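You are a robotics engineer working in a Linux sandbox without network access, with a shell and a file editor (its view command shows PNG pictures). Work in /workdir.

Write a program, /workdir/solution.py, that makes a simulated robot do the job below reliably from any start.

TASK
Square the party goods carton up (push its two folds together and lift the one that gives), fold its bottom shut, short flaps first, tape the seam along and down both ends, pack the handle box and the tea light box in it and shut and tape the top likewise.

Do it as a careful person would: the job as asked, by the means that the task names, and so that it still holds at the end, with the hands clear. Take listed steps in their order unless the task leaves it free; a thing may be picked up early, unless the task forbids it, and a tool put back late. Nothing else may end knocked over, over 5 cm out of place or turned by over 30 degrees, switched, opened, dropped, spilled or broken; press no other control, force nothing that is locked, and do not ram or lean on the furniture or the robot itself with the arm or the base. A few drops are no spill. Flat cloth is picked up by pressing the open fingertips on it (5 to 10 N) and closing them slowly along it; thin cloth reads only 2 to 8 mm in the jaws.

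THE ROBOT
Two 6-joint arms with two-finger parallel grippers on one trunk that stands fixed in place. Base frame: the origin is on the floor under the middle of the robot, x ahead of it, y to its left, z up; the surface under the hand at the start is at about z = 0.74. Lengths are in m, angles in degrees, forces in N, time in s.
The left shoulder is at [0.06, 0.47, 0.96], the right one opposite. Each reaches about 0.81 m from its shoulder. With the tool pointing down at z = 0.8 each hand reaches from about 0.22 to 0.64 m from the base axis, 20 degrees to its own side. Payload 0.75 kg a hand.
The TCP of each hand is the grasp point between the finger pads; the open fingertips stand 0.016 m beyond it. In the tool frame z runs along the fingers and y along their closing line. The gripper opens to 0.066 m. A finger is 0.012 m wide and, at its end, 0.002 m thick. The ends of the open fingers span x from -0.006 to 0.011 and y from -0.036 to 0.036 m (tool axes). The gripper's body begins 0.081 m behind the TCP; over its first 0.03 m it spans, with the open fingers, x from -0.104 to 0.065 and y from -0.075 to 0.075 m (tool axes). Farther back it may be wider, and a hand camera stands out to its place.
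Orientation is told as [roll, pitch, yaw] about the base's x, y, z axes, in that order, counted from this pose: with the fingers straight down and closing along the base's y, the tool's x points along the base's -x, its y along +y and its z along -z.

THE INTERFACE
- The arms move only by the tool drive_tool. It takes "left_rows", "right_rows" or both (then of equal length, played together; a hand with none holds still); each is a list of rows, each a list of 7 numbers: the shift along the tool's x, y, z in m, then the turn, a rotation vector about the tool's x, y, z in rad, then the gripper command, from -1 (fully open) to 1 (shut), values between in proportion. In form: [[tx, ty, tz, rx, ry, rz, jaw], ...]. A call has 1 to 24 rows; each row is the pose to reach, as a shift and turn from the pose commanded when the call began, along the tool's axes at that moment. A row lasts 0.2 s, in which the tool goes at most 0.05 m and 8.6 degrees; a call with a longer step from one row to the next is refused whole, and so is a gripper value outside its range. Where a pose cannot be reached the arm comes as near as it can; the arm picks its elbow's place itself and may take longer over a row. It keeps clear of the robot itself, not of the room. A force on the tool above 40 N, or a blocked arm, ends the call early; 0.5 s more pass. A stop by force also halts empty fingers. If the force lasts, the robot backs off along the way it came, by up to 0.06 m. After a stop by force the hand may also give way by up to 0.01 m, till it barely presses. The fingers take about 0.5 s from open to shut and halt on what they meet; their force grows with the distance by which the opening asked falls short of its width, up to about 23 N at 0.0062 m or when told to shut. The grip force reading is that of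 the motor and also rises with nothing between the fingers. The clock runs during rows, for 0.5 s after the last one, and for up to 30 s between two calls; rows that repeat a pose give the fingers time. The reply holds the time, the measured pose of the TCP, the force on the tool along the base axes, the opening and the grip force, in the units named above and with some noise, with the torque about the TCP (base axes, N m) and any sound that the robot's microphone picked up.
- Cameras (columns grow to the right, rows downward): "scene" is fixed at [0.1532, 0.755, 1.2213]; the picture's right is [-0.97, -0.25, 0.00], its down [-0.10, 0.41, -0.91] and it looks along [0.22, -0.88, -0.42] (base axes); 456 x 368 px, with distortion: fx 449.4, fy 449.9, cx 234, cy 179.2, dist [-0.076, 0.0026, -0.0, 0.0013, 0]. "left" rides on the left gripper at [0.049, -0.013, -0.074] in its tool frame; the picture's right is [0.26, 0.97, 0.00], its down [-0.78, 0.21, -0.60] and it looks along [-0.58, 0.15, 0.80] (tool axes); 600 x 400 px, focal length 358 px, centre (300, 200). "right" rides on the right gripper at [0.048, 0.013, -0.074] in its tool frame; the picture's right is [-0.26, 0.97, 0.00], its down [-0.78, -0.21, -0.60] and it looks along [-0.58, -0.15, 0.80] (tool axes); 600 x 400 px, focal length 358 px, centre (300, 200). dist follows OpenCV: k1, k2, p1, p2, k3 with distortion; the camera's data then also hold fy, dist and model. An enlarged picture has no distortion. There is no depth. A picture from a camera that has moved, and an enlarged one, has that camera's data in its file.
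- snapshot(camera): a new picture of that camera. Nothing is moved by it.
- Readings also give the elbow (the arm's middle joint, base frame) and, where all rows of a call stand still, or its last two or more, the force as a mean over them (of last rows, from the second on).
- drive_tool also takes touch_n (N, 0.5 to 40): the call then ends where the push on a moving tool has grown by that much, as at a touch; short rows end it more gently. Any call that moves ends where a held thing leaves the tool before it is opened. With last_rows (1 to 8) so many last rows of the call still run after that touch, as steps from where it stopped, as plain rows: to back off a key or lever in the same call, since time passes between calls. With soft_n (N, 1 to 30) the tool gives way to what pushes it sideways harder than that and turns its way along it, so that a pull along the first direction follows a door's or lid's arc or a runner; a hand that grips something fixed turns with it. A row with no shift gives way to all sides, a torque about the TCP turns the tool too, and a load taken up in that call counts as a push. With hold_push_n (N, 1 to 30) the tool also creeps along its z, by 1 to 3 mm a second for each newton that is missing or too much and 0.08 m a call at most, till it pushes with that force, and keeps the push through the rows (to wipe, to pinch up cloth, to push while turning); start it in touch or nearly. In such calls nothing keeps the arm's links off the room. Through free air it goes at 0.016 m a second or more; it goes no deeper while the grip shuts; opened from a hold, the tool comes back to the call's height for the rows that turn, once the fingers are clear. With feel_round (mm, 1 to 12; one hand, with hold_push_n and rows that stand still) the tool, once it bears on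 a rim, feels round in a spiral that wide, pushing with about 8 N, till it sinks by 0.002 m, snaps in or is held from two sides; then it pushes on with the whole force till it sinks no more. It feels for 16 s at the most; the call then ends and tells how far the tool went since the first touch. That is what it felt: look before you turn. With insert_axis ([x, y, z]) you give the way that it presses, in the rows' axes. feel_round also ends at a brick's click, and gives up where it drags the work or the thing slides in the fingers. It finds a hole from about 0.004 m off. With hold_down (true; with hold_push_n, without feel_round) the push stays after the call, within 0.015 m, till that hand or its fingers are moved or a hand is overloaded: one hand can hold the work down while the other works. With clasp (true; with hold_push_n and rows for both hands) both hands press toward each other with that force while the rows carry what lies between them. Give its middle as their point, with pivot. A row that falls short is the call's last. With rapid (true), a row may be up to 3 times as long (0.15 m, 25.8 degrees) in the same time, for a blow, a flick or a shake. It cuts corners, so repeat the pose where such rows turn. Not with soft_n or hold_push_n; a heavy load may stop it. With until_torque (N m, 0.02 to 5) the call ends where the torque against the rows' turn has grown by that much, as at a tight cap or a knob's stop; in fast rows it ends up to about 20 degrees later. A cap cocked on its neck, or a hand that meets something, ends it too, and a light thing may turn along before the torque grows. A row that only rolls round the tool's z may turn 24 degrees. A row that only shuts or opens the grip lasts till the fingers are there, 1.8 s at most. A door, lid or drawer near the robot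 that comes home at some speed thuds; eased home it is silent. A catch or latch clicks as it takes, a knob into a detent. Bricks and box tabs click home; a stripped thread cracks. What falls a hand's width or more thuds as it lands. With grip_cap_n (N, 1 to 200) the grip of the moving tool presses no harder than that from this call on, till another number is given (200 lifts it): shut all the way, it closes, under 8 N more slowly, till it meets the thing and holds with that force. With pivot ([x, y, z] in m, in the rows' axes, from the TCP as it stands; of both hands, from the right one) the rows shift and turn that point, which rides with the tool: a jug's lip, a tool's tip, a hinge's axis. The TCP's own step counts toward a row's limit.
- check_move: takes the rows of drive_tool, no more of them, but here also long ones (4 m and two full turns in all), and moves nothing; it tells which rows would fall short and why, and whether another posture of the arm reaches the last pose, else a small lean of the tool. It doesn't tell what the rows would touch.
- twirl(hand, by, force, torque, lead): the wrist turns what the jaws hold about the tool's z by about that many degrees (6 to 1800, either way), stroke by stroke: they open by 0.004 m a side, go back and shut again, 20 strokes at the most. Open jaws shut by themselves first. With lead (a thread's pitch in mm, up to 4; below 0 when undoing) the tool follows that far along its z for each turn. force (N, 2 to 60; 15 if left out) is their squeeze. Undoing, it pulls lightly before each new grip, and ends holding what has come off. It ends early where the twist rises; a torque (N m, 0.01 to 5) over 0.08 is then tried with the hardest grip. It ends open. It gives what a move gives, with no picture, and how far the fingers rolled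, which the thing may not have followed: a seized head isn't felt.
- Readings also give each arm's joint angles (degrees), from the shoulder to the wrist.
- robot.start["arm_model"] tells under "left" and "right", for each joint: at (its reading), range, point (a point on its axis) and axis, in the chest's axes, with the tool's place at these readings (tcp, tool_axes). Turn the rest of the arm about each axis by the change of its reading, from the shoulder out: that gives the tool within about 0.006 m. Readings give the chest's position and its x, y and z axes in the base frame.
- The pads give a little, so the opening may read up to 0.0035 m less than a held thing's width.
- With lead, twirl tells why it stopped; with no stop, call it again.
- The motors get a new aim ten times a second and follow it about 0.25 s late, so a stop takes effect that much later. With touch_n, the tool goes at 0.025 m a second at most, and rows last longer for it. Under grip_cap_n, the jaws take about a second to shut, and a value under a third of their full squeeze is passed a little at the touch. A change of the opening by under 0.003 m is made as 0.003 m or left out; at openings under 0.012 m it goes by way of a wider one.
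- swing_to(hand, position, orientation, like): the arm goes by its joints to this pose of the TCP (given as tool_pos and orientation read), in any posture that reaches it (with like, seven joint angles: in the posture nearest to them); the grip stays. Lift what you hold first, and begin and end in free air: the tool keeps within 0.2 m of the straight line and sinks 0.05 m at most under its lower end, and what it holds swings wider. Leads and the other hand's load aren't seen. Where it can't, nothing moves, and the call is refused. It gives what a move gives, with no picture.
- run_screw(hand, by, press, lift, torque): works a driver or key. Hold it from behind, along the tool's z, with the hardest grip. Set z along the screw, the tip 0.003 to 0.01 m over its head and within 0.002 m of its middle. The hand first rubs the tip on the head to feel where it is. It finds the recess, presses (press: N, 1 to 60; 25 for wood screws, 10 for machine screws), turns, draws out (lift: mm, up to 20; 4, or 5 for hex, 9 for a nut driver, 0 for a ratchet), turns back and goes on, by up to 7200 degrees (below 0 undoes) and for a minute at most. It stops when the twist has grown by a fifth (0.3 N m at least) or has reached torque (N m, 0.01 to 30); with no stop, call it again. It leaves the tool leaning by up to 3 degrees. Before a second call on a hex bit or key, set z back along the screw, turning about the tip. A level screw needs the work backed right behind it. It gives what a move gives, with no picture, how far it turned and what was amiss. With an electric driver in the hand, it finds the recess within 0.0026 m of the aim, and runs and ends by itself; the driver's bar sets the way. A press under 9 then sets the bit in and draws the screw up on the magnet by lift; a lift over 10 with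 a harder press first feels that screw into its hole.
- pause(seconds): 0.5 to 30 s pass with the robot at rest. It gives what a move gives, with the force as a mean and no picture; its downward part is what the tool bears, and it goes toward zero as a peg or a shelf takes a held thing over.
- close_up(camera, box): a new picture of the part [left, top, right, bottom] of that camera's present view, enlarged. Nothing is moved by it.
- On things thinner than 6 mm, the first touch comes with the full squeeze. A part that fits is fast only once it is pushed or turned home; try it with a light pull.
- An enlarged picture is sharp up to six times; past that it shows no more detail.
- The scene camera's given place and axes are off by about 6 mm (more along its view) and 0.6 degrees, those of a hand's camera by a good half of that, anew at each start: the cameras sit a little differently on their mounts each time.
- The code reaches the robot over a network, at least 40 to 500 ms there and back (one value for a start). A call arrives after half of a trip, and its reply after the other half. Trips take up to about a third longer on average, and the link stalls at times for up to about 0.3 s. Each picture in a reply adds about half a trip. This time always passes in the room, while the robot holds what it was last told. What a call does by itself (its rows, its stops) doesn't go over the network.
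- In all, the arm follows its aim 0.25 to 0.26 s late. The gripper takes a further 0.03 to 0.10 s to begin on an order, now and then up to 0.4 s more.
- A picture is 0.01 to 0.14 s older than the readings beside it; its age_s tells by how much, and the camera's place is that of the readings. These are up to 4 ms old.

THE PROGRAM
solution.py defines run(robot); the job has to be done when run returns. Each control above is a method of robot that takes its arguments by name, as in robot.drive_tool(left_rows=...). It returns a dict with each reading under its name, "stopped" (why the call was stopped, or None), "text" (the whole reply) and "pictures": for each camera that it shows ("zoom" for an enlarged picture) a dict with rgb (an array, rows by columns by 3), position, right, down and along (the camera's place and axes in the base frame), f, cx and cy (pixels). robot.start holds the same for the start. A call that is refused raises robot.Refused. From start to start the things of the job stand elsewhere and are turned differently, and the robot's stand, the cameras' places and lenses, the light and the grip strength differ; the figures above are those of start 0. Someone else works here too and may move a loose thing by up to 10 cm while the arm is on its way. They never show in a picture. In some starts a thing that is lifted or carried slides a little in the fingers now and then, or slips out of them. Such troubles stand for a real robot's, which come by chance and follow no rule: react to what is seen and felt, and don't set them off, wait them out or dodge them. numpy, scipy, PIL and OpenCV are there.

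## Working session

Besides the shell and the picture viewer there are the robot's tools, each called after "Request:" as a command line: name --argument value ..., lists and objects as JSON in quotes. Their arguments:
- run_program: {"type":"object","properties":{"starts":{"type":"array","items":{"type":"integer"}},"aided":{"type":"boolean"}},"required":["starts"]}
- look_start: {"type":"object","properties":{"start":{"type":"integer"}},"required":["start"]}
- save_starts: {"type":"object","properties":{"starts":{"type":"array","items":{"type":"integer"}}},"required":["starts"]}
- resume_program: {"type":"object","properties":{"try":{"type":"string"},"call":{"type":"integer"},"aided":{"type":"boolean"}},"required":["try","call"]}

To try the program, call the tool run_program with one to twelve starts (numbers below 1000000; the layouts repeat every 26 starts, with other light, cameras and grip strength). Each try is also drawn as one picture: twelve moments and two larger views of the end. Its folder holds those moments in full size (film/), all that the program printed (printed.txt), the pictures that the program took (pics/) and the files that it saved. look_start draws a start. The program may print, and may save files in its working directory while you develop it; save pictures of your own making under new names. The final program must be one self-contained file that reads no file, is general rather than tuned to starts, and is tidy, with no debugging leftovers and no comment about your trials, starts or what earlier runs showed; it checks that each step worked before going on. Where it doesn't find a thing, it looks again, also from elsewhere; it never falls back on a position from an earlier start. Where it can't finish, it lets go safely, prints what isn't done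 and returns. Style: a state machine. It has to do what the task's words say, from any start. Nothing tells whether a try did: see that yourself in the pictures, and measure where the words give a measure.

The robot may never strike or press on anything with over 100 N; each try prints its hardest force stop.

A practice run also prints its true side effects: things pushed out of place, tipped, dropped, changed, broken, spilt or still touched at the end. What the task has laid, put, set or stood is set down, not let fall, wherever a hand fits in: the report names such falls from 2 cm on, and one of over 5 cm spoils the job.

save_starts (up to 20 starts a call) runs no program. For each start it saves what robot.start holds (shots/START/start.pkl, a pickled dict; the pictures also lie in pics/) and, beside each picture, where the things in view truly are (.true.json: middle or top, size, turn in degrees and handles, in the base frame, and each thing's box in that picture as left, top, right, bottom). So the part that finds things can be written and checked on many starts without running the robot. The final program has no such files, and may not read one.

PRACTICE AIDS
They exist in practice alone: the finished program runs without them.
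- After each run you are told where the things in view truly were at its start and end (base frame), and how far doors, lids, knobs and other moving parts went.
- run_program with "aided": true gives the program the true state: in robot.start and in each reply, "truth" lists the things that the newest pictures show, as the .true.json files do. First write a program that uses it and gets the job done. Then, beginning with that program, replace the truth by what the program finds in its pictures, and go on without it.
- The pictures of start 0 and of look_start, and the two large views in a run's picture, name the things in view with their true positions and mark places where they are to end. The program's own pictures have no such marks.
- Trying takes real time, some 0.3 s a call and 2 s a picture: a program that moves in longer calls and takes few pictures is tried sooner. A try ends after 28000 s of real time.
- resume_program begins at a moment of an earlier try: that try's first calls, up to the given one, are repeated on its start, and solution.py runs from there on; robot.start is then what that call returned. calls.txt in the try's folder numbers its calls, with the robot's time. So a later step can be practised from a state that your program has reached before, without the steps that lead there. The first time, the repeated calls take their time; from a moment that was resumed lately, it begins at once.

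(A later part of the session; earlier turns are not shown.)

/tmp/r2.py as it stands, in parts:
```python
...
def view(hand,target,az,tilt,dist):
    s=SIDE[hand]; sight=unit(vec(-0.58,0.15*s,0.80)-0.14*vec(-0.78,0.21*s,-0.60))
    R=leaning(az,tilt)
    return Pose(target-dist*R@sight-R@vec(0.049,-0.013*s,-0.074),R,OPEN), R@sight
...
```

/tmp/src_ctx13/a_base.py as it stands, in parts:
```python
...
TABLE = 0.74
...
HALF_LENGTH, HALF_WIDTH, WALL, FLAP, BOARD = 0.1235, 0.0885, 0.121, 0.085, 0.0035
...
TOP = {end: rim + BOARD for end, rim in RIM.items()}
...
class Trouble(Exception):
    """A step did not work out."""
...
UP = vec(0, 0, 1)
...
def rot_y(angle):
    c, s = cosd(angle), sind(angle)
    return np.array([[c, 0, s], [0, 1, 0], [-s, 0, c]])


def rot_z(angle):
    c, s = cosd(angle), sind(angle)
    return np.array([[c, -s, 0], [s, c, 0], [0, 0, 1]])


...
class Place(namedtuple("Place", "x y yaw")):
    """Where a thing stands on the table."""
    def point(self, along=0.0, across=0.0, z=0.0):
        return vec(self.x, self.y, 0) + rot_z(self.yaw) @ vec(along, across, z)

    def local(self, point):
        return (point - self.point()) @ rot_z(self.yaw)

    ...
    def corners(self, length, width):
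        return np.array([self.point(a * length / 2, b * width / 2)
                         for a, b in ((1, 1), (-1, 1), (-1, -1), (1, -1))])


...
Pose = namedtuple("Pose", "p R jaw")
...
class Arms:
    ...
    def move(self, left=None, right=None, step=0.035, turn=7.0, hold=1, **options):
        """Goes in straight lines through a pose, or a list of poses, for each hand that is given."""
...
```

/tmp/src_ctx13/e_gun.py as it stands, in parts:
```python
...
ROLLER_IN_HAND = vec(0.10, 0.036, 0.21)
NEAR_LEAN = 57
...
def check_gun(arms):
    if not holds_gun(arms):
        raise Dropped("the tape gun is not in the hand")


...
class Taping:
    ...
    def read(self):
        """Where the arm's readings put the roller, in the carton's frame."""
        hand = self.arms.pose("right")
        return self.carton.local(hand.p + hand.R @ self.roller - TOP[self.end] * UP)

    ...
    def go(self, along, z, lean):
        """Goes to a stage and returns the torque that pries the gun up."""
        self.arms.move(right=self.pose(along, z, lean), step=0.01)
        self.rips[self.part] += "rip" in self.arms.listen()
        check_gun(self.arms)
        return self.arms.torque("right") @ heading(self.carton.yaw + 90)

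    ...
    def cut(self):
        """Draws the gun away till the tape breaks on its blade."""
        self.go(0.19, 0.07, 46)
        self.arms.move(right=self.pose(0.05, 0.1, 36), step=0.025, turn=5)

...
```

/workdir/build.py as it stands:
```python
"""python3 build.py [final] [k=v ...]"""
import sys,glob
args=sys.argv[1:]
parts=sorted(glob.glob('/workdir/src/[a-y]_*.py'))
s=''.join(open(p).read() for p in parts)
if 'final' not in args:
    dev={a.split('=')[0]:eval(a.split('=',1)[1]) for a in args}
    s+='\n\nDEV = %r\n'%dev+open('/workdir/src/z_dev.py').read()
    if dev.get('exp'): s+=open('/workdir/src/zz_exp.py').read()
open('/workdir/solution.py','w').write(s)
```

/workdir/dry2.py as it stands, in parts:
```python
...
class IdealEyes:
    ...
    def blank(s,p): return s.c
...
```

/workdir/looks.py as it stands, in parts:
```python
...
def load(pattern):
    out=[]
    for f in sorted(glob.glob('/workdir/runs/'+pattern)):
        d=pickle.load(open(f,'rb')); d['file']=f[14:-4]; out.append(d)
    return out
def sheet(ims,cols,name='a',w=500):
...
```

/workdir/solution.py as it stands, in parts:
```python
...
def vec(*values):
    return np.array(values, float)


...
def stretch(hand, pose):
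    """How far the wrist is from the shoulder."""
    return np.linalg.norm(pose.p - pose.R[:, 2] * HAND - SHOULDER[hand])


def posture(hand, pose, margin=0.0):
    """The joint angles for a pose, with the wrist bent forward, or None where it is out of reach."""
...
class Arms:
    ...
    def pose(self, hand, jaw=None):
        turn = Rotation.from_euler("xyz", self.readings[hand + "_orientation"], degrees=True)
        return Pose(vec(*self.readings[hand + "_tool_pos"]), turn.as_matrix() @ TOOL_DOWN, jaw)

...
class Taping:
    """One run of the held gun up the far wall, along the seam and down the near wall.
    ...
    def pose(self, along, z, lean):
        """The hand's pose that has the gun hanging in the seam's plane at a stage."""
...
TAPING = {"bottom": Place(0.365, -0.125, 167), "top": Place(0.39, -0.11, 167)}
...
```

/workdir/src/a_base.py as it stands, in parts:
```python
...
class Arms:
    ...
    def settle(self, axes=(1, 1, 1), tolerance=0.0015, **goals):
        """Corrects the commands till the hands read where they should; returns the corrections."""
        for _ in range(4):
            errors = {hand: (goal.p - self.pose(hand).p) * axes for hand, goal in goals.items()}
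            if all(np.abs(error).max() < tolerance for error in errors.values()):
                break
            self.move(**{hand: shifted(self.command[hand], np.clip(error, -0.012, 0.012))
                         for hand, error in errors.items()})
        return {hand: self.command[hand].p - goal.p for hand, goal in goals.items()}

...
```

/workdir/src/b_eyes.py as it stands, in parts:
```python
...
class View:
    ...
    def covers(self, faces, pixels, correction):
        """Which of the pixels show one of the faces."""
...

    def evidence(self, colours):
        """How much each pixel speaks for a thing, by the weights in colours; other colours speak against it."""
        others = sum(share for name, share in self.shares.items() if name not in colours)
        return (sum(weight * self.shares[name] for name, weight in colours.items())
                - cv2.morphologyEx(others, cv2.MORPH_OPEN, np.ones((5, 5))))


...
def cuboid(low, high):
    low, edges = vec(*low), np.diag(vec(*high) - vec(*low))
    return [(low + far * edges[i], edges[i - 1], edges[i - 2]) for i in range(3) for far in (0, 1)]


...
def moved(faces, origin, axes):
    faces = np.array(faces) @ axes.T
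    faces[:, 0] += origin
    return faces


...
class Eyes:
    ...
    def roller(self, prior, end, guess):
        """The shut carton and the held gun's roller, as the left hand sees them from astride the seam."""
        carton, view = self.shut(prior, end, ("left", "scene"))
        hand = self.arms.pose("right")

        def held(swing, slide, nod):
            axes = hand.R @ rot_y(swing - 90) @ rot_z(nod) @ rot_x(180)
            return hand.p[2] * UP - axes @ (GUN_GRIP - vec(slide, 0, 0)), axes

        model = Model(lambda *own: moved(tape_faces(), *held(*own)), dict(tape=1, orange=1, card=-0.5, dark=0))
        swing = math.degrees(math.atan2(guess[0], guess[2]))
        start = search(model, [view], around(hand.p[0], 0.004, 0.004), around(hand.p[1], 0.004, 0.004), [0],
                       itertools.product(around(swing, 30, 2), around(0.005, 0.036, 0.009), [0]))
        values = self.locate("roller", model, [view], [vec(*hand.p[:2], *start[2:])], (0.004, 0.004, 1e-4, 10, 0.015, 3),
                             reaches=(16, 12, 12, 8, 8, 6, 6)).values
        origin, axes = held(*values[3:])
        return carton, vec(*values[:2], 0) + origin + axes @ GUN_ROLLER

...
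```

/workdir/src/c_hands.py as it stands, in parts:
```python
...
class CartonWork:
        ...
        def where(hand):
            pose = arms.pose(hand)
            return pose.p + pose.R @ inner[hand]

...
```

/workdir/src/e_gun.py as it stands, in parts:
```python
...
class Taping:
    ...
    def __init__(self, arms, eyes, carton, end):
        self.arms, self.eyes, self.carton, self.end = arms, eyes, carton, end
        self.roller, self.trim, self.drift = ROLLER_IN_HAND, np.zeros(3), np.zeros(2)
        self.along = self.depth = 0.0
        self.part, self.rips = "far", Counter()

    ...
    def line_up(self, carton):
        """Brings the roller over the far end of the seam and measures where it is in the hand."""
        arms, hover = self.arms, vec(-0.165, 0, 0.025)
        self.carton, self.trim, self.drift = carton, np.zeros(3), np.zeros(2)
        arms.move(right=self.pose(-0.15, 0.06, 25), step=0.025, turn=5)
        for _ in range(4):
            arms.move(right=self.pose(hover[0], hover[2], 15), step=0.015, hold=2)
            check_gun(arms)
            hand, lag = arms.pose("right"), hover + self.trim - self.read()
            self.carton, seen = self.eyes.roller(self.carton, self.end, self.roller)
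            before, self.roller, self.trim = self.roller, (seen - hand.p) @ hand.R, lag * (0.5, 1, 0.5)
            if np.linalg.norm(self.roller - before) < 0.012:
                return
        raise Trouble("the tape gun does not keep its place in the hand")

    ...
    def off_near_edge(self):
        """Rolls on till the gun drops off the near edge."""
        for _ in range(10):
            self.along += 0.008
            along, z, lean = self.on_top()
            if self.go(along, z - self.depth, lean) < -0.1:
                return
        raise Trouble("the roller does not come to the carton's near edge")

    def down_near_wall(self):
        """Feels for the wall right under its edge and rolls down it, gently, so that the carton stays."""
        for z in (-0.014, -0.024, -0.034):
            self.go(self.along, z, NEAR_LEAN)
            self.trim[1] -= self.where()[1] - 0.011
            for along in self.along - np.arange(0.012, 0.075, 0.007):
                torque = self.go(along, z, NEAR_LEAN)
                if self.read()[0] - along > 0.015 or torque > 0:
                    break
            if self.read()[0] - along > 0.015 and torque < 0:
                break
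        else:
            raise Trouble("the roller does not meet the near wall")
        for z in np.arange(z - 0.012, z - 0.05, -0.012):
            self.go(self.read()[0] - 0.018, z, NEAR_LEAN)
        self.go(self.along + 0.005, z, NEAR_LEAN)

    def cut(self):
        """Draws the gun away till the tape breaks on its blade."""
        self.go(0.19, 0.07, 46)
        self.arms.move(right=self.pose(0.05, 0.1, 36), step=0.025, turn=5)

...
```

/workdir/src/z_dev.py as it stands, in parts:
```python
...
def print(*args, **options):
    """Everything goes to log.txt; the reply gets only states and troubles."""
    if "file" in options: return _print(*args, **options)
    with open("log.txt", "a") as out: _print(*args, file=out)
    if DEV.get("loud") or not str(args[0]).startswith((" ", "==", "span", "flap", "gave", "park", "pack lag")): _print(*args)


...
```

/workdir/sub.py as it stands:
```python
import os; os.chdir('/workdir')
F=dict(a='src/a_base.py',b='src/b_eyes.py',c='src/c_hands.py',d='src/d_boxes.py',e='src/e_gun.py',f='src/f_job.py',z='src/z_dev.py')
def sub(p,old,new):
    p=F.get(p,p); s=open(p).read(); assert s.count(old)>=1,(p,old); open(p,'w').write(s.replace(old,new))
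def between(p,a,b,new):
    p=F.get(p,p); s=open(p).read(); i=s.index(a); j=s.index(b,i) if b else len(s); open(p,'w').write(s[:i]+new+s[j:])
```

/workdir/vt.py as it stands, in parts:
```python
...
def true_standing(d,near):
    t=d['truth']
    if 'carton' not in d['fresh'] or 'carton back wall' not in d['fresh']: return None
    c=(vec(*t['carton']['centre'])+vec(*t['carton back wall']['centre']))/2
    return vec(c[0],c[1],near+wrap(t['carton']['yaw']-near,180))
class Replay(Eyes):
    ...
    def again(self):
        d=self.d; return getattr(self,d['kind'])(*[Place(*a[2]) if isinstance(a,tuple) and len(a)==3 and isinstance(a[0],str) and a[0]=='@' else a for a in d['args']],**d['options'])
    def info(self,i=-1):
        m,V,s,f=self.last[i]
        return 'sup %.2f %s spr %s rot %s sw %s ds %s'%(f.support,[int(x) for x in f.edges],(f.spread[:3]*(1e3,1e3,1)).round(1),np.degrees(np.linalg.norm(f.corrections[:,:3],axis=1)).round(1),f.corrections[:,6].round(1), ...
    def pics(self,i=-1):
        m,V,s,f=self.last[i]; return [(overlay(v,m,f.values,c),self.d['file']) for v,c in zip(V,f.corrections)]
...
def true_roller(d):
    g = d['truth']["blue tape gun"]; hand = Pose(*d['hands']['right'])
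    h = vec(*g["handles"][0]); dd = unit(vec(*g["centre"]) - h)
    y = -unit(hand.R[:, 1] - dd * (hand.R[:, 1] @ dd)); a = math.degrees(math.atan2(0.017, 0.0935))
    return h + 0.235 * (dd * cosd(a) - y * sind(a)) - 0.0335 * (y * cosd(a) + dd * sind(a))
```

```bash
cd /workdir && python3 - <<'E'
from sub import *
between('e','    def down_near_wall(self):','    def cut(self):','''    def meets_near_wall(self):
        """Moves in gently, so that the carton stays; tells whether the roller met the wall or passed over its edge."""
        self.go(self.along, self.edge, NEAR_LEAN)
        self.trim[1] -= self.where()[1] - 0.008
        for along in self.along - np.arange(0.012, 0.075, 0.007):
            torque = self.go(along, self.edge, NEAR_LEAN)
            if self.read()[0] - along > 0.015 or torque > 0:
                return torque < 0
        return False

    def down_near_wall(self):
        """Feels for the wall's edge from above, since the gun may hang low in the wrist's play, and rolls down."""
        while not self.meets_near_wall():
            self.edge -= 0.012
            if self.edge < -0.045:
                raise Trouble("the roller does not meet the near wall")
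        for z in self.edge - 0.012 * np.arange(1, 7):
            self.go(self.read()[0] - 0.019, z, NEAR_LEAN)
        self.go(self.along, z, NEAR_LEAN)

''')
sub('e','''        """Rolls on till the gun drops off the near edge."""
''','''        """Rolls on till the gun drops off the near edge."""
        self.edge = 0.03
''')
sub('e','self.along = self.depth = 0.0','self.along = self.depth = self.edge = 0.0')
E
python3 build.py "resume=('113_start0',246)" "until='check_tape'" "roller='scene'"; cat looks.py | head -40; grep -n roller runs/113_start0/log.txt | head -20
```

```text
import glob,pickle,sys,numpy as np
from PIL import Image, ImageDraw
def load(pattern):
    out=[]
    for f in sorted(glob.glob('/workdir/runs/'+pattern)):
        d=pickle.load(open(f,'rb')); d['file']=f[14:-4]; out.append(d)
    return out
def sheet(ims,cols,name='a',w=500):
    ims=[(Image.fromarray(np.ascontiguousarray(i).astype(np.uint8)).convert('RGB'),t) for i,t in ims]
    ims=[(i.resize((w,int(i.height*w/i.width)),Image.LANCZOS),t) for i,t in ims]
    h=max(i.height for i,_ in ims)
    W=Image.new('RGB',(w*cols,h*((len(ims)+cols-1)//cols)))
    for k,(i,t) in enumerate(ims):
        ImageDraw.Draw(i).text((3,3),t,fill=(255,255,0)); W.paste(i,((k%cols)*w,(k//cols)*h))
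    W.save('/workdir/view/%s.png'%name)
52:   [209] roller (377 -130 163.3)err(1 3 -1.7) at (-162 45 987) hand (128 27 177) err (2 2 1) sup 0.76 0.82
54:   [212] roller (374 -128 163.3)err(-2 5 -1.7) at (-178 3 958) hand (131 18 180) err (-12 2 1) sup 0.73 0.84
57:   [227] roller_on_top (-73 -1) sup 0.60
59:   [229] roller_on_top (-60 1) sup 0.65
61:   [231] roller_on_top (-41 -3) true (-40 -9) sup 0.57
63:   [233] roller_on_top (-18 -5) true (-17 -11) sup 0.66
65:   [235] roller_on_top (5 -3) true (7 -12) sup 0.76
67:   [237] roller_on_top (25 1) true (26 -8) sup 0.76
69:   [239] roller_on_top (42 5) true (44 -8) sup 0.66
79:   [335] roller (376 -119 164.8) at (-146 -41 961) hand (96 36 202) sup 0.68 0.81
81:   [338] roller UNSEEN sup 0.66 0.32
82:tape_far_end: the roller is not seen
88:   [343] roller UNSEEN sup 0.65 0.41
89:tape_far_end: the roller is not seen
95:   [348] roller UNSEEN sup 0.67 0.41
96:tape_far_end: the roller is not seen
102:   [353] roller UNSEEN sup 0.65 0.42
103:tape_far_end: the roller is not seen
```

Request:
resume_program --try "113_start0" --call 246 --aided true

```text
start 0: the program ran to its end; ended at 559 s after 149 calls; force stops 0; side effects: parcel back bottom is still touched; tape gun is still touched; picture: runs/116_start0/film.png
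truly, at the start (base frame, m): party goods carton middle [0.271, -0.126, 0.742], turned -64.0 degrees; handle box middle [0.27, 0.193, 0.759], turned -99.0 degrees; party goods carton inside top [0.222, -0.15, 0.828], turned -64.0 degrees; tea light box middle [0.443, 0.113, 0.758], turned -46.0 degrees; party goods carton left wall middle [0.255, -0.094, 0.749], turned to 2.0 degrees (shut 90.0, open 0.0); party goods carton back wall middle [0.345, -0.279, 0.752], turned to 178.0 degrees (shut 90.0, open 0.0); party goods carton front top flap middle [0.364, -0.08, 0.742], turned to 0.0 degrees (shut 90.0, open 0.0); party goods carton left top flap middle [0.345, -0.051, 0.749], turned to 0.0 degrees (shut 90.0, open 0.0); party goods carton back top flap middle [0.438, -0.233, 0.752], turned to 0.0 degrees (shut 90.0, open 0.0); party goods carton left bottom flap middle [0.165, -0.138, 0.749], turned to 0.0 degrees (shut 90.0, open 0.0); party goods carton back bottom flap middle [0.252, -0.324, 0.752], turned to 0.0 degrees (shut 90.0, open 0.0)
truly, at the end (base frame, m): handle box middle [0.554, 0.212, 0.759], turned 3.0 degrees; tea light box middle [0.366, 0.212, 0.758], turned 4.0 degrees; party goods carton back bottom flap middle [0.395, -0.08, 0.947], turned to 90.3 degrees (shut 90.0, open 0.0); party goods carton back wall middle [0.406, -0.039, 0.886], turned to 92.2 degrees (shut 90.0, open 0.0); party goods carton left bottom flap middle [0.304, -0.103, 0.942], turned to 91.8 degrees (shut 90.0, open 0.0); party goods carton front bottom flap middle [0.366, -0.163, 0.947], turned to 90.0 degrees (shut 90.0, open 0.0); blue tape gun middle [0.242, -0.117, 1.17], turned -20.0 degrees; party goods carton left wall middle [0.263, -0.09, 0.886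], turned to 87.8 degrees (shut 90.0, open 0.0); party goods carton back top flap middle [0.405, -0.042, 0.783], turned to 4.5 degrees (shut 90.0, open 0.0); party goods carton left top flap middle [0.263, -0.09, 0.786], turned to 0.0 degrees (shut 90.0, open 0.0); party goods carton right top flap middle [0.498, -0.154, 0.786], turned to 0.0 degrees (shut 90.0, open 0.0); carton leaflet middle [0.694, -0.292, 0.873], turned -97.0 degrees
truly, parts that move: party goods carton left wall turns from 90 (shut) to 0 (open) degrees: 2 at the start, 2 to 87.8 on the way, 87.8 at the end; party goods carton back wall turns from 90 (shut) to 0 (open) degrees: 178 at the start, 92.2 to 178 on the way, 92.2 at the end; party goods carton front top flap turns from 90 (shut) to 0 (open) degrees: 0 at the start, 0 to 0 on the way, 0 at the end; party goods carton left top flap turns from 90 (shut) to 0 (open) degrees: 0 at the start, 0 to 0 on the way, 0 at the end; party goods carton back top flap turns from 90 (shut) to 0 (open) degrees: 0 at the start, 0 to 4.6 on the way, 4.5 at the end; party goods carton left bottom flap turns from 90 (shut) to 0 (open) degrees: 0 at the start, 0 to 91.9 on the way, 91.8 at the end; party goods carton back bottom flap turns from 90 (shut) to 0 (open) degrees: 0 at the start, 0 to 90.3 on the way, 90.3 at the end; party goods carton front bottom flap turns from 90 (shut) to 0 (open) degrees: 90.2 at the start, 90 to 90.3 on the way, 90 at the end
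END bottom check_tape ['tape the bottom', 'pack the handle box', 'pack the tea light box', 'fold the top shut', 'tape the top', 'put the tape gun back']
```

```bash
cd /workdir && cut -c1-150 runs/116_start0/tape.txt; python3 - <<'E'
exec(open('vt.py').read())
ims=[]
for d in load('113_start0/look_*_roller.pkl')[:4]:
    r=Replay(d)
    try: out=r.again()
    except Exception as e: out=e
    print(d['file'], r.info(), r.last[-1][3].values)
    ims+=r.pics()
    ims.append((d['pictures']['left']['rgb'],'full'))
sheet(ims,4,w=450)
E
```

```text
[250] (123 -33 57) side -0 read (109 -1 -9) est (107 0) true(108 -5 12) lean 67 C(374 -128 163.3) F(-6 5 2) T1.03 w24.6  rip
[253] (131 -33 57) side -0 read (118 -2 -9) est (115 -1) true(117 -6 12) lean 67 C(374 -128 163.3) F(-6 4 2) T0.79 w24.6 
[256] (139 -33 57) side -0 read (139 2 -32) est (137 4) true(170 13 -63) lean 47 C(374 -128 163.3) F(-6 5 -6) T-0.49 w23.2 
[259] (139 30 57) side -0 read (140 -0 24) est (138 1) true(170 11 -7) lean 48 C(374 -128 163.3) F(1 -0 -8) T-0.47 w23.2 
[262] (127 30 57) side 6 read (130 7 29) est (127 8) true(161 16 -3) lean 47 C(374 -128 163.3) F(8 -8 -4) T-0.30 w23.2 
[265] (120 30 57) side 6 read (122 7 27) est (119 9) true(152 17 -4) lean 47 C(374 -128 163.3) F(7 -8 -4) T-0.37 w23.2 
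[268] (113 30 57) side 6 read (116 8 26) est (114 10) true(145 20 -4) lean 48 C(374 -128 163.3) F(7 -8 -3) T-0.43 w23.2 
[271] (106 30 57) side 6 read (110 8 26) est (107 9) true(139 17 -5) lean 47 C(374 -128 163.3) F(7 -7 -4) T-0.49 w23.2 
[274] (99 30 57) side 6 read (103 7 25) est (100 9) true(133 17 -6) lean 47 C(374 -128 163.3) F(7 -7 -3) T-0.45 w23.2 
[277] (92 30 57) side 6 read (102 7 26) est (100 9) true(132 19 -5) lean 47 C(374 -128 163.3) F(9 -8 -4) T-0.64 w23.2 
[280] (85 30 57) side 6 read (102 5 23) est (99 7) true(133 15 -9) lean 46 C(374 -128 163.3) F(11 -7 -3) T-0.90 w23.2 
[283] (83 18 57) side 6 read (100 5 11) est (98 7) true(132 15 -21) lean 45 C(374 -128 163.3) F(9 -6 -2) T-1.00 w23.4 
[286] (81 6 57) side 6 read (99 5 2) est (97 7) true(133 15 -31) lean 45 C(374 -128 163.3) F(7 -2 -0) T-0.98 w23.4 
[289] (80 -6 57) side 6 read (99 5 -8) est (97 6) true(133 15 -42) lean 44 C(374 -128 163.3) F(5 -0 -1) T-1.04 w23.4 
[292] (80 -18 57) side 6 read (98 4 -20) est (96 6) true(131 14 -53) lean 45 C(374 -128 163.3) F(5 0 -1) T-1.09 w23.4 
[295] (79 -30 57) side 6 read (97 4 -32) est (95 5) true(132 14 -66) lean 44 C(374 -128 163.3) F(5 -0 -0) T-1.12 w23.4  snap, rip
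[298] (78 -42 57) side 6 read (97 3 -44) est (95 5) true(132 13 -77) lean 44 C(374 -128 163.3) F(5 -0 -0) T-1.10 w23.4 
[301] (139 -42 57) side 6 read (136 9 -39) est (133 11) true(170 19 -73) lean 46 C(374 -128 163.3) F(-5 6 -6) T-0.50 w23.4 
[304] (139 30 57) side 6 read (138 9 25) est (136 24) true(170 21 -8) lean 47 C(374 -128 163.3) F(0 -0 -10) T-0.42 w23.4 
[307] (127 30 57) side -10 read (127 -4 26) est (124 11) true(158 7 -6) lean 47 C(374 -128 163.3) F(-3 3 -7) T-0.46 w23.4 
[310] (120 30 57) side -10 read (123 -6 25) est (121 9) true(155 6 -7) lean 47 C(374 -128 163.3) F(7 -9 -3) T-0.50 w23.4 
[313] (113 30 57) side -10 read (117 -7 23) est (115 8) true(148 5 -8) lean 47 C(374 -128 163.3) F(8 -8 -4) T-0.49 w23.4 
[316] (106 30 57) side -10 read (110 -7 23) est (108 8) true(142 5 -9) lean 47 C(374 -128 163.3) F(8 -7 -4) T-0.50 w23.4 
[319] (99 30 57) side -10 read (103 -7 24) est (101 8) true(135 5 -8) lean 47 C(374 -128 163.3) F(6 -9 -3) T-0.47 w23.4 
[322] (92 30 57) side -10 read (101 -9 22) est (99 5) true(132 2 -9) lean 47 C(374 -128 163.3) F(9 -8 -3) T-0.61 w23.4 
[325] (85 30 57) side -10 read (101 -11 22) est (98 4) true(132 1 -9) lean 46 C(374 -128 163.3) F(11 -9 -4) T-0.83 w23.4 
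[328] (82 18 57) side -10 read (100 -12 12) est (98 2) true(132 -1 -20) lean 45 C(374 -128 163.3) F(10 -6 -2) T-0.96 w23.4 
[331] (81 6 57) side -10 read (99 -12 1) est (97 3) true(131 -1 -31) lean 45 C(374 -128 163.3) F(7 -3 -2) T-1.00 w23.4 
[334] (80 -6 57) side -10 read (98 -12 -8) est (96 2) true(133 -2 -42) lean 44 C(374 -128 163.3) F(5 0 -1) T-1.00 w23.4  rip
[337] (79 -18 57) side -10 read (98 -12 -20) est (95 3) true(131 -0 -52) lean 45 C(374 -128 163.3) F(5 -0 1) T-1.04 w23.4 
[340] (79 -30 57) side -10 read (97 -12 -32) est (95 3) true(132 -2 -66) lean 44 C(374 -128 163.3) F(6 0 0) T-1.11 w23.4 
[343] (78 -42 57) side -10 read (97 -12 -44) est (95 2) true(132 -0 -78) lean 44 C(374 -128 163.3) F(6 0 -1) T-1.03 w23.4 
[346] (139 -42 57) side -10 read (138 -7 -41) est (136 8) true(171 4 -74) lean 47 C(374 -128 163.3) F(-6 7 -6) T-0.48 w23.4 
[349] (139 30 57) side -10 read (139 -8 22) est (137 -20) true(171 4 -11) lean 47 C(374 -128 163.3) F(0 -2 -9) T-0.44 w23.4 
[352] (127 30 57) side 18 read (127 17 29) est (125 5) true(157 29 -2) lean 48 C(374 -128 163.3) F(7 -8 -4) T-0.42 w23.4 
[355] (120 30 57) side 18 read (121 19 29) est (119 8) true(152 32 -4) lean 47 C(374 -128 163.3) F(7 -8 -3) T-0.30 w23.4 
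[358] (113 30 57) side 18 read (115 20 28) est (113 8) true(146 32 -5) lean 47 C(374 -128 163.3) F(7 -7 -4) T-0.39 w23.4 
[361] (106 30 57) side 18 read (109 20 27) est (106 9) true(140 32 -6) lean 47 C(374 -128 163.3) F(7 -8 -3) T-0.40 w23.4 
[364] (99 30 57) side 18 read (102 20 27) est (100 9) true(134 32 -6) lean 47 C(374 -128 163.3) F(7 -8 -4) T-0.43 w23.4 
[367] (92 30 57) side 18 read (101 18 25) est (99 7) true(133 30 -8) lean 46 C(374 -128 163.3) F(8 -8 -2) T-0.69 w23.4 
[370] (85 30 57) side 18 read (100 16 23) est (98 5) true(131 29 -8) lean 46 C(374 -128 163.3) F(10 -7 -3) T-0.91 w23.4 
[373] (81 18 57) side 18 read (99 16 11) est (97 4) true(131 27 -22) lean 45 C(374 -128 163.3) F(10 -6 -2) T-1.03 w23.4 
[376] (80 6 57) side 18 read (98 15 2) est (96 3) true(132 27 -31) lean 45 C(374 -128 163.3) F(8 -2 -2) T-1.03 w23.4 
[379] (79 -6 57) side 18 read (98 15 -8) est (96 4) true(132 27 -42) lean 44 C(374 -128 163.3) F(5 -1 -1) T-1.07 w23.4 
[382] (79 -18 57) side 18 read (97 15 -20) est (95 4) true(132 26 -54) lean 44 C(374 -128 163.3) F(6 -1 0) T-1.05 w23.4 
[385] (78 -30 57) side 18 read (97 14 -32) est (95 3) true(132 25 -67) lean 44 C(374 -128 163.3) F(6 -1 -0) T-1.03 w23.5 
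[388] (78 -42 57) side 18 read (96 14 -44) est (94 3) true(131 27 -79) lean 44 C(374 -128 163.3) F(4 0 -1) T-1.04 w23.5 
[391] (139 -42 57) side 18 read (136 20 -40) est (134 9) true(169 31 -74) lean 47 C(374 -128 163.3) F(-7 6 -5) T-0.48 w23.5 
[394] (190 70 46) side 18 read (191 20 65) est (189 21) true(227 33 38) lean 37 C(374 -128 163.3) F(0 -1 -9) T-0.36 w23.4  snap
      seam 6 -0.6 0.47
113_start0/look_209_roller sup 0.82 [111] spr [3.6 3.2 0. ] rot [0.] sw [-0.1] ds [-3. -5. -0.] [ 0.475 -0.169 -0.    34.464 -0.006 -1.962]
      seam 6 -0.9 0.46
113_start0/look_212_roller sup 0.84 [131] spr [3.7 3.  0. ] rot [0.] sw [-0.3] ds [ 0. -5. -0.] [ 0.49  -0.164 -0.    34.874 -0.002 -3.754]
      seam 7 -3.0 0.08
113_start0/look_335_roller sup 0.81 [83] spr [3.7 3.1 0. ] rot [0.] sw [-0.1] ds [1. 3. 0.] [ 0.485 -0.143  0.    26.14   0.     0.776]
      seam 4 -1.2 0.18
113_start0/look_338_roller sup 0.32 [50] spr [3.9 3.6 0. ] rot [0.] sw [0.2] ds [-1. -1. -0.] [ 0.48  -0.144 -0.    27.223  0.018  0.699]
```

View /workdir/view/a.png

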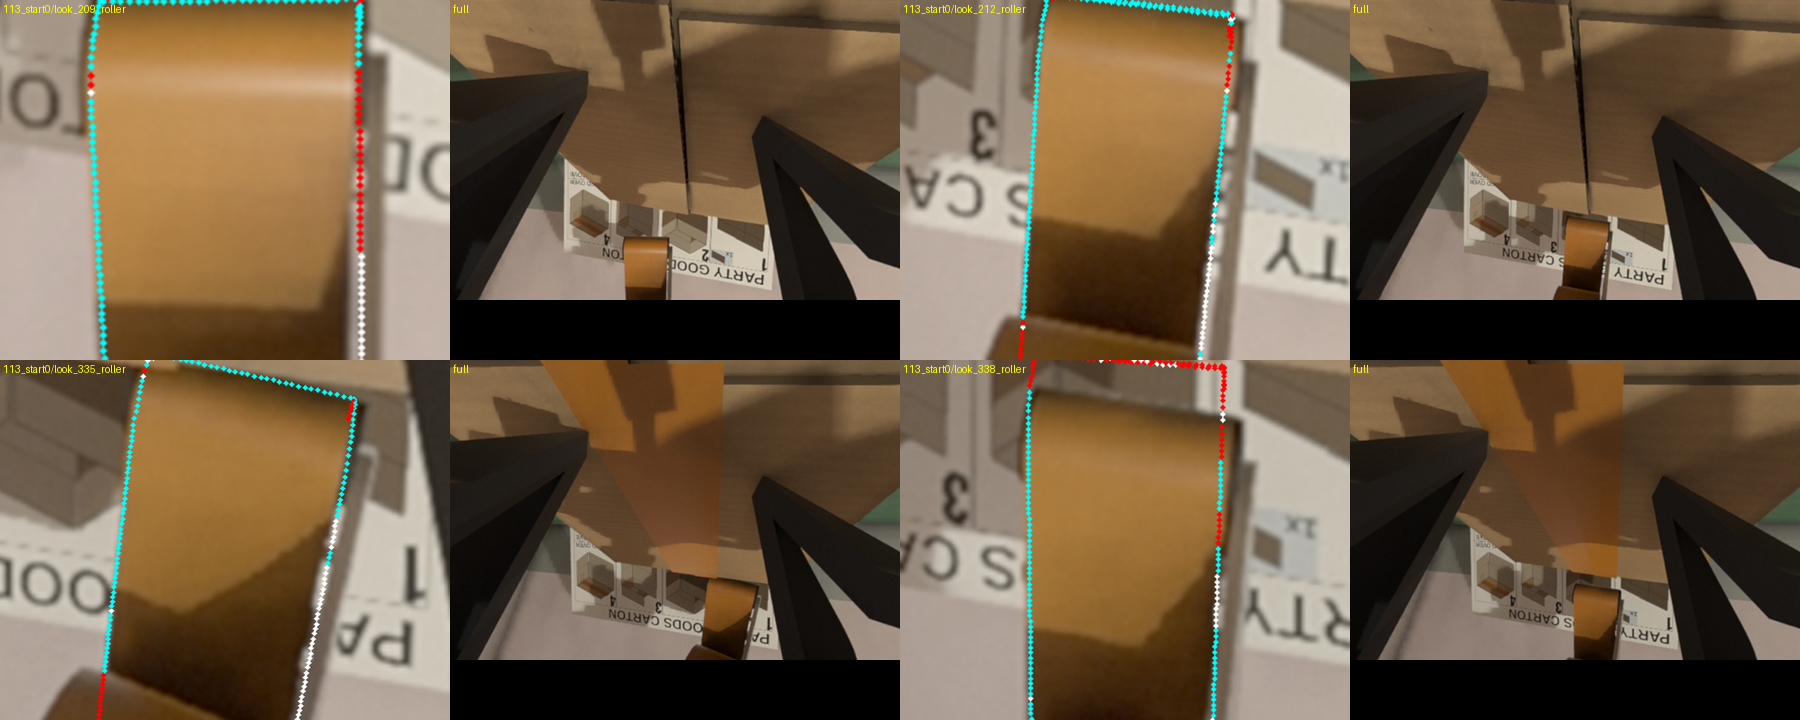

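```bash
cd /workdir && ls runs/116_start0 runs/116_start0/film; ls runs/116_start0/pics | tail -5
```

```text
runs/116_start0:
at_247_tape_near_end.pkl
at_395_check_tape.pkl
calls.txt
film
film.png
log.txt
pics
printed.txt
solution.py
tape.txt
trace.txt

runs/116_start0/film:
00_447s.png
01_459s.png
02_470s.png
03_479s.png
04_488s.png
05_501s.png
06_509s.png
07_523s.png
08_531s.png
09_539s.png
10_552s.png
11_559s.png
434_scene.png
436_right.json
436_right.png
437_scene.json
437_scene.png
```

View /workdir/runs/116_start0/film.png

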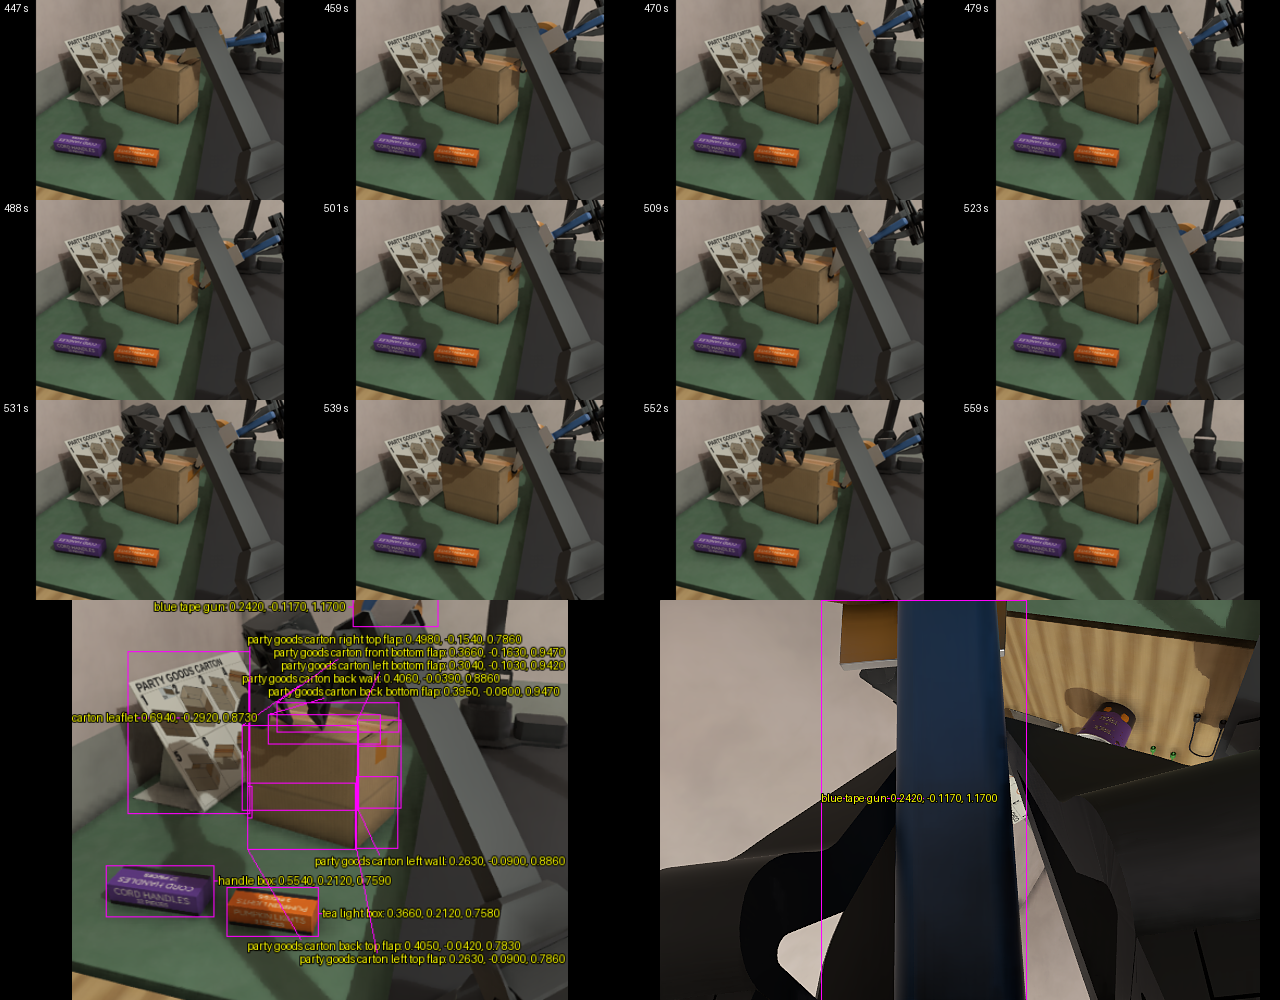

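```bash
cd /workdir && python3 build.py final && python3 - <<'E'
exec(open('solution.py').read())
np.set_printoptions(precision=3,suppress=True,linewidth=200)
for end in ('bottom','top'):
  for roller in (vec(0.131,0.018,0.18),vec(0.096,0.036,0.202),vec(0.07,0.036,0.22)):
    t=Taping(None,None,TAPING[end],end); t.roller=roller
    for lean in (57,65,72,80):
        out=[]
        for along,z in ((0.15,0.03),(0.08,0.03),(0.09,-0.09),(0.15,-0.09)):
            p=t.pose(along,z,lean); q=posture('right',p)
            out.append('%s s%.3f'%(None if q is None else q.round(0).astype(int),stretch('right',p)))
        print(end,roller,lean,p.p.round(3),(p.p-0.2*p.R[:,2]).round(3),out[0],out[3])
E
```

```text
bottom [0.131 0.018 0.18 ] 57 [ 0.036 -0.049  0.981] [-0.129 -0.132  1.058] [119   7  97 -67  87  32] s0.444 [119  16 109 -70  79  51] s0.399
bottom [0.131 0.018 0.18 ] 65 [ 0.022 -0.046  0.954] [-0.153 -0.126  1.01 ] [122  13  99 -72  90  35] s0.438 [122  24 107 -73  84  54] s0.407
bottom [0.131 0.018 0.18 ] 72 [ 0.012 -0.043  0.929] [-0.168 -0.123  0.966] [123  18 100 -76  93  37] s0.434 [123  32 105 -76  89  55] s0.415
bottom [0.131 0.018 0.18 ] 80 [ 0.005 -0.042  0.898] [-0.179 -0.12   0.913] [124  25 101 -80  96  40] s0.430 [124  40 102 -79  93  56] s0.426
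bottom [0.096 0.036 0.202] 57 [ 0.034 -0.049  0.983] [-0.147 -0.095  1.056] [119  15  87 -66  99  27] s0.479 [119  23  99 -64  90  45] s0.439
bottom [0.096 0.036 0.202] 65 [ 0.019 -0.045  0.955] [-0.17  -0.09   1.005] [121  20  88 -70 102  30] s0.474 [121  31  96 -68  95  47] s0.447
bottom [0.096 0.036 0.202] 72 [ 0.009 -0.043  0.93 ] [-0.184 -0.086  0.957] [122  25  90 -74 104  32] s0.470 [122  38  94 -71  99  49] s0.455
bottom [0.096 0.036 0.202] 80 [ 0.001 -0.041  0.899] [-0.194 -0.084  0.902] [123  32  91 -78 107  35] s0.466 [123  47  91 -74 103  50] s0.465
bottom [0.07  0.036 0.22 ] 57 [ 0.028 -0.047  0.987] [-0.155 -0.067  1.065] [118  20  77 -63 107  23] s0.509 [118  27  90 -60  97  41] s0.468
bottom [0.07  0.036 0.22 ] 65 [ 0.013 -0.044  0.958] [-0.18  -0.062  1.011] [120  25  79 -68 109  27] s0.503 [120  35  88 -63 102  44] s0.476
bottom [0.07  0.036 0.22 ] 72 [ 0.002 -0.041  0.932] [-0.195 -0.058  0.962] [122  30  80 -71 111  29] s0.499 [122  42  85 -66 105  45] s0.484
bottom [0.07  0.036 0.22 ] 80 [-0.005 -0.039  0.9  ] [-0.205 -0.056  0.904] [123  37  82 -75 114  32] s0.496 [123  50  82 -70 109  46] s0.495
top [0.131 0.018 0.18 ] 57 [ 0.061 -0.034  0.903] [-0.104 -0.117  0.98 ] [115  13 105 -71  78  43] s0.414 [115  26 111 -76  72  63] s0.390
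top [0.131 0.018 0.18 ] 65 [ 0.047 -0.031  0.876] [-0.128 -0.111  0.932] [118  20 105 -75  83  46] s0.415 [118  35 107 -78  79  64] s0.406
top [0.131 0.018 0.18 ] 72 [ 0.037 -0.028  0.851] [-0.143 -0.108  0.888] [119  26 104 -78  87  49] s0.418 [119  43 103 -80  84  64] s0.421
top [0.131 0.018 0.18 ] 80 [ 0.03  -0.027  0.82 ] [-0.154 -0.105  0.835] [120  34 103 -82  92  51] s0.423 [120  52  98 -82  90  64] s0.441
top [0.096 0.036 0.202] 57 [ 0.059 -0.034  0.905] [-0.122 -0.08   0.978] [115  20  95 -66  90  37] s0.452 [115  32 101 -67  83  54] s0.431
top [0.096 0.036 0.202] 65 [ 0.044 -0.03   0.877] [-0.145 -0.075  0.927] [117  27  94 -71  94  40] s0.454 [117  41  96 -70  89  56] s0.446
top [0.096 0.036 0.202] 72 [ 0.034 -0.028  0.852] [-0.159 -0.071  0.879] [119  33  94 -74  98  43] s0.457 [119  49  92 -72  94  56] s0.462
top [0.096 0.036 0.202] 80 [ 0.026 -0.026  0.821] [-0.169 -0.069  0.824] [120  41  92 -77 102  45] s0.462 [120  58  86 -75  99  56] s0.481
top [0.07  0.036 0.22 ] 57 [ 0.053 -0.032  0.909] [-0.13  -0.052  0.987] [114  24  86 -62  98  33] s0.482 [114  35  93 -61  89  49] s0.460
top [0.07  0.036 0.22 ] 65 [ 0.038 -0.029  0.88 ] [-0.155 -0.047  0.933] [117  31  85 -66 101  37] s0.484 [117  44  88 -64  95  51] s0.475
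top [0.07  0.036 0.22 ] 72 [ 0.027 -0.026  0.854] [-0.17  -0.043  0.884] [118  37  84 -70 105  39] s0.487 [118  52  83 -67 100  52] s0.491
top [0.07  0.036 0.22 ] 80 [ 0.02  -0.024  0.822] [-0.18  -0.041  0.826] [119  45  83 -74 108  41] s0.492 [119  62  77 -70 105  52] s0.510
```

```bash
cd /workdir && python3 - <<'E'
from sub import *
sub('e','''        for z in self.edge - 0.012 * np.arange(1, 7):
            self.go(self.read()[0] - 0.019, z, NEAR_LEAN)
''','''        wall = self.read()[0]
        for z in np.maximum(self.edge - 0.012 * np.arange(7), -0.075):
            self.go(max(self.read()[0], wall - 0.014) - 0.026, z, NEAR_LEAN)
''')
sub('b','''        hand = self.arms.pose("right")

        def held(''','''        hand = self.arms.pose("right")
        view.blank(carton.corners(2 * HALF_LENGTH + 0.004, 2 * HALF_WIDTH) * (1, 1, 0) + TOP[end] * UP)

        def held(''')
E
python3 build.py "resume=('113_start0',246)" "until='check_tape'" "roller='scene'"
```

```text
(no output)
```

Request:
resume_program --try "113_start0" --call 246 --aided true

```text
start 0: the program ran to its end; ended at 497 s after 62 calls; force stops 0; side effects: parcel back bottom is still touched; tape gun is still touched; picture: runs/117_start0/film.png
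truly, at the start (base frame, m): party goods carton middle [0.271, -0.126, 0.742], turned -64.0 degrees; handle box middle [0.27, 0.193, 0.759], turned -99.0 degrees; party goods carton inside top [0.222, -0.15, 0.828], turned -64.0 degrees; tea light box middle [0.443, 0.113, 0.758], turned -46.0 degrees; party goods carton left wall middle [0.255, -0.094, 0.749], turned to 2.0 degrees (shut 90.0, open 0.0); party goods carton back wall middle [0.345, -0.279, 0.752], turned to 178.0 degrees (shut 90.0, open 0.0); party goods carton front top flap middle [0.364, -0.08, 0.742], turned to 0.0 degrees (shut 90.0, open 0.0); party goods carton left top flap middle [0.345, -0.051, 0.749], turned to 0.0 degrees (shut 90.0, open 0.0); party goods carton back top flap middle [0.438, -0.233, 0.752], turned to 0.0 degrees (shut 90.0, open 0.0); party goods carton left bottom flap middle [0.165, -0.138, 0.749], turned to 0.0 degrees (shut 90.0, open 0.0); party goods carton back bottom flap middle [0.252, -0.324, 0.752], turned to 0.0 degrees (shut 90.0, open 0.0)
truly, at the end (base frame, m): handle box middle [0.554, 0.212, 0.759], turned 3.0 degrees; tea light box middle [0.366, 0.212, 0.758], turned 4.0 degrees; party goods carton back bottom flap middle [0.395, -0.081, 0.947], turned to 90.3 degrees (shut 90.0, open 0.0); party goods carton back wall middle [0.406, -0.039, 0.886], turned to 92.2 degrees (shut 90.0, open 0.0); party goods carton left bottom flap middle [0.304, -0.103, 0.942], turned to 91.8 degrees (shut 90.0, open 0.0); party goods carton front bottom flap middle [0.366, -0.163, 0.947], turned to 90.1 degrees (shut 90.0, open 0.0); blue tape gun middle [0.248, -0.106, 1.171], turned -18.0 degrees; party goods carton left wall middle [0.262, -0.09, 0.886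], turned to 87.8 degrees (shut 90.0, open 0.0); party goods carton back top flap middle [0.405, -0.043, 0.783], turned to 4.6 degrees (shut 90.0, open 0.0); party goods carton left top flap middle [0.262, -0.09, 0.786], turned to 0.0 degrees (shut 90.0, open 0.0); party goods carton right top flap middle [0.498, -0.154, 0.786], turned to 0.0 degrees (shut 90.0, open 0.0); carton leaflet middle [0.694, -0.292, 0.873], turned -97.0 degrees
truly, parts that move: party goods carton left wall turns from 90 (shut) to 0 (open) degrees: 2 at the start, 2 to 87.8 on the way, 87.8 at the end; party goods carton back wall turns from 90 (shut) to 0 (open) degrees: 178 at the start, 92.2 to 178 on the way, 92.2 at the end; party goods carton front top flap turns from 90 (shut) to 0 (open) degrees: 0 at the start, 0 to 0 on the way, 0 at the end; party goods carton left top flap turns from 90 (shut) to 0 (open) degrees: 0 at the start, 0 to 0 on the way, 0 at the end; party goods carton back top flap turns from 90 (shut) to 0 (open) degrees: 0 at the start, 0 to 4.6 on the way, 4.6 at the end; party goods carton left bottom flap turns from 90 (shut) to 0 (open) degrees: 0 at the start, 0 to 91.9 on the way, 91.8 at the end; party goods carton back bottom flap turns from 90 (shut) to 0 (open) degrees: 0 at the start, 0 to 90.3 on the way, 90.3 at the end; party goods carton front bottom flap turns from 90 (shut) to 0 (open) degrees: 90.2 at the start, 90.1 to 90.3 on the way, 90.1 at the end
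END bottom check_tape ['tape the bottom', 'pack the handle box', 'pack the tea light box', 'fold the top shut', 'tape the top', 'put the tape gun back']
```

```bash
cd /workdir && cut -c1-150 runs/117_start0/tape.txt | awk '$4!="57)" || $0 ~ /T-0.[6-9]|T-1|rip|snap/'
```

```text
[250] (123 -33 57) side -0 read (109 -1 -9) est (107 0) true(108 -5 12) lean 67 C(374 -128 163.3) F(-7 5 2) T1.02 w24.6  rip
[274] (99 30 57) side 6 read (105 7 25) est (103 8) true(134 0 -5) lean 47 C(374 -128 163.3) F(8 -7 -3) T-0.66 w23.0 
[277] (92 30 57) side 6 read (105 7 25) est (103 9) true(134 2 -5) lean 47 C(374 -128 163.3) F(9 -7 -3) T-0.77 w23.0 
[280] (85 30 57) side 6 read (101 5 21) est (99 7) true(133 10 -12) lean 45 C(374 -128 163.3) F(10 -8 -3) T-0.91 w23.5 
[283] (75 30 57) side 6 read (99 4 19) est (97 5) true(132 12 -13) lean 45 C(374 -128 163.3) F(12 -8 -3) T-1.15 w23.5  rip
[286] (73 18 57) side 6 read (99 3 10) est (97 4) true(132 11 -24) lean 44 C(374 -128 163.3) F(10 -3 -1) T-1.26 w23.5  rip
[289] (73 6 57) side 6 read (98 4 -1) est (96 5) true(131 12 -34) lean 44 C(374 -128 163.3) F(9 -2 -1) T-1.29 w23.5 
[292] (72 -6 57) side 6 read (97 2 -11) est (95 4) true(133 11 -46) lean 43 C(374 -128 163.3) F(8 1 -1) T-1.29 w23.7  rip
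[295] (71 -18 57) side 6 read (97 2 -22) est (95 4) true(131 11 -56) lean 43 C(374 -128 163.3) F(7 -0 1) T-1.28 w23.7 
[298] (71 -30 57) side 6 read (96 2 -34) est (94 4) true(131 10 -69) lean 43 C(374 -128 163.3) F(8 1 -1) T-1.30 w23.7 
[301] (70 -42 57) side 6 read (96 2 -46) est (94 3) true(133 11 -82) lean 42 C(374 -128 163.3) F(7 -1 -0) T-1.30 w23.7 
[307] (190 70 46) side 6 read (191 6 68) est (189 8) true(225 17 41) lean 37 C(374 -128 163.3) F(-2 2 -9) T-0.36 w23.4  snap
```

```bash
cd /workdir && python3 - <<'E'
from sub import *
sub('b','''        view.blank(carton.corners(2 * HALF_LENGTH + 0.004, 2 * HALF_WIDTH) * (1, 1, 0) + TOP[end] * UP)
''','''        lid = cuboid((-HALF_LENGTH - 0.004, -HALF_WIDTH, TABLE), (HALF_LENGTH, HALF_WIDTH, TOP[end]))[-1:]
        view = view.without(moved(lid, carton.point(), rot_z(carton.yaw)))
''')
sub('b','''    def evidence(self, colours):''','''    def without(self, faces):
        """This view with the faces blanked, so that they speak neither for a thing nor against it."""
        view, (height, width) = copy.copy(self), self.clear.shape
        rest = ~self.covers(faces, np.mgrid[:width, :height].T.reshape(-1, 2), None).reshape(height, width)
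        view.shares = {name: share * rest for name, share in self.shares.items()}
        return view

    def evidence(self, colours):''')
between('e','''        for _ in range(4):
            arms.move(right=self.pose(hover''','''        raise Trouble("the tape gun does not keep''','''        for swing in (0, 12, -12, 0, 24, -24):
            arms.move(right=self.pose(hover[0], hover[2], 15), step=0.015, hold=2)
            check_gun(arms)
            hand, lag, before = arms.pose("right"), hover + self.trim - self.read(), self.roller
            try:
                self.carton, seen = self.eyes.roller(self.carton, self.end, self.roller)
            except Unseen:
                self.roller, self.trim = rot_y(swing) @ ROLLER_IN_HAND, 0.01 * UP
                continue
            self.roller, self.trim = (seen - hand.p) @ hand.R, lag * (0.5, 1, 0.5)
            if np.linalg.norm(self.roller - before) < 0.012:
                return
''')
sub('e','raise Trouble("the tape gun does not keep its place in the hand")','raise Trouble("the roller is not found over the seam")')
E
cat > /tmp/t.py <<'E'
exec(open('/workdir/vt.py').read())
import io,contextlib
for d in load('1[01]*/look_*_roller.pkl'):
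    r=Replay(d)
    try:
        with contextlib.redirect_stdout(io.StringIO()): c,p=r.again()
    except Exception as e: print(d['file'],e); continue
    hand=Pose(*d['hands']['right']); tc=true_standing(d,c.yaw)
    e=(c.local(p)-Place(*tc).local(true_roller(d)))*1e3 if tc is not None and 'blue tape gun' in d['fresh'] else None
    print(d['file'], 'sup %.2f'%r.last[-1][3].support, ((p-hand.p)@hand.R*1e3).round(), None if e is None else e.round())
E
python3 /tmp/t.py
```

```text
100_start14/look_206_roller sup 0.86 [139.  28. 173.] None
100_start14/look_209_roller sup 0.80 [137.  34. 172.] None
101_start14/look_206_roller sup 0.87 [136.  29. 172.] None
101_start14/look_209_roller sup 0.75 [138.  32. 173.] None
102_start14/look_206_roller sup 0.86 [139.  27. 173.] None
102_start14/look_209_roller sup 0.79 [135.  34. 171.] None
104_start14/look_472_roller sup 0.72 [124.  29. 169.] None
104_start14/look_475_roller sup 0.76 [130.  24. 175.] None
109_start19/look_233_roller sup 0.83 [139.  25. 172.] [ 2. -0.  1.]
109_start19/look_236_roller sup 0.83 [141.  24. 172.] [-1.  2.  2.]
113_start0/look_209_roller sup 0.82 [128.  27. 177.] [2. 2. 1.]
113_start0/look_212_roller sup 0.84 [131.  18. 180.] [-12.   2.   1.]
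113_start0/look_335_roller sup 0.83 [ 96.  36. 202.] None
113_start0/look_338_roller sup 0.90 [105.  36. 203.] None
113_start0/look_343_roller sup 0.88 [102.  34. 203.] None
113_start0/look_348_roller sup 0.92 [102.  34. 206.] None
113_start0/look_353_roller sup 0.87 [103.  34. 207.] None
113_start14/look_221_roller sup 0.72 [151.  27. 157.] None
113_start14/look_224_roller sup 0.81 [147.  36. 156.] None
113_start14/look_491_roller sup 0.68 [133.  38. 154.] None
113_start14/look_494_roller sup 0.57 [140.  26. 161.] None
113_start14/look_497_roller sup 0.84 [143.  31. 159.] None
113_start14/look_500_roller sup 0.87 [143.  29. 161.] None
113_start19/look_153_roller sup 0.84 [134.  21. 179.] [-1.  2.  2.]
113_start19/look_156_roller sup 0.85 [135.  22. 180.] [-3.  2.  2.]
113_start19/look_455_roller sup 0.80 [135.  25. 169.] [5. 5. 3.]
113_start19/look_458_roller sup 0.77 [137.  24. 171.] [4. 6. 5.]
```

```bash
cd /workdir && python3 build.py troubles=4
```

```text
(no output)
```

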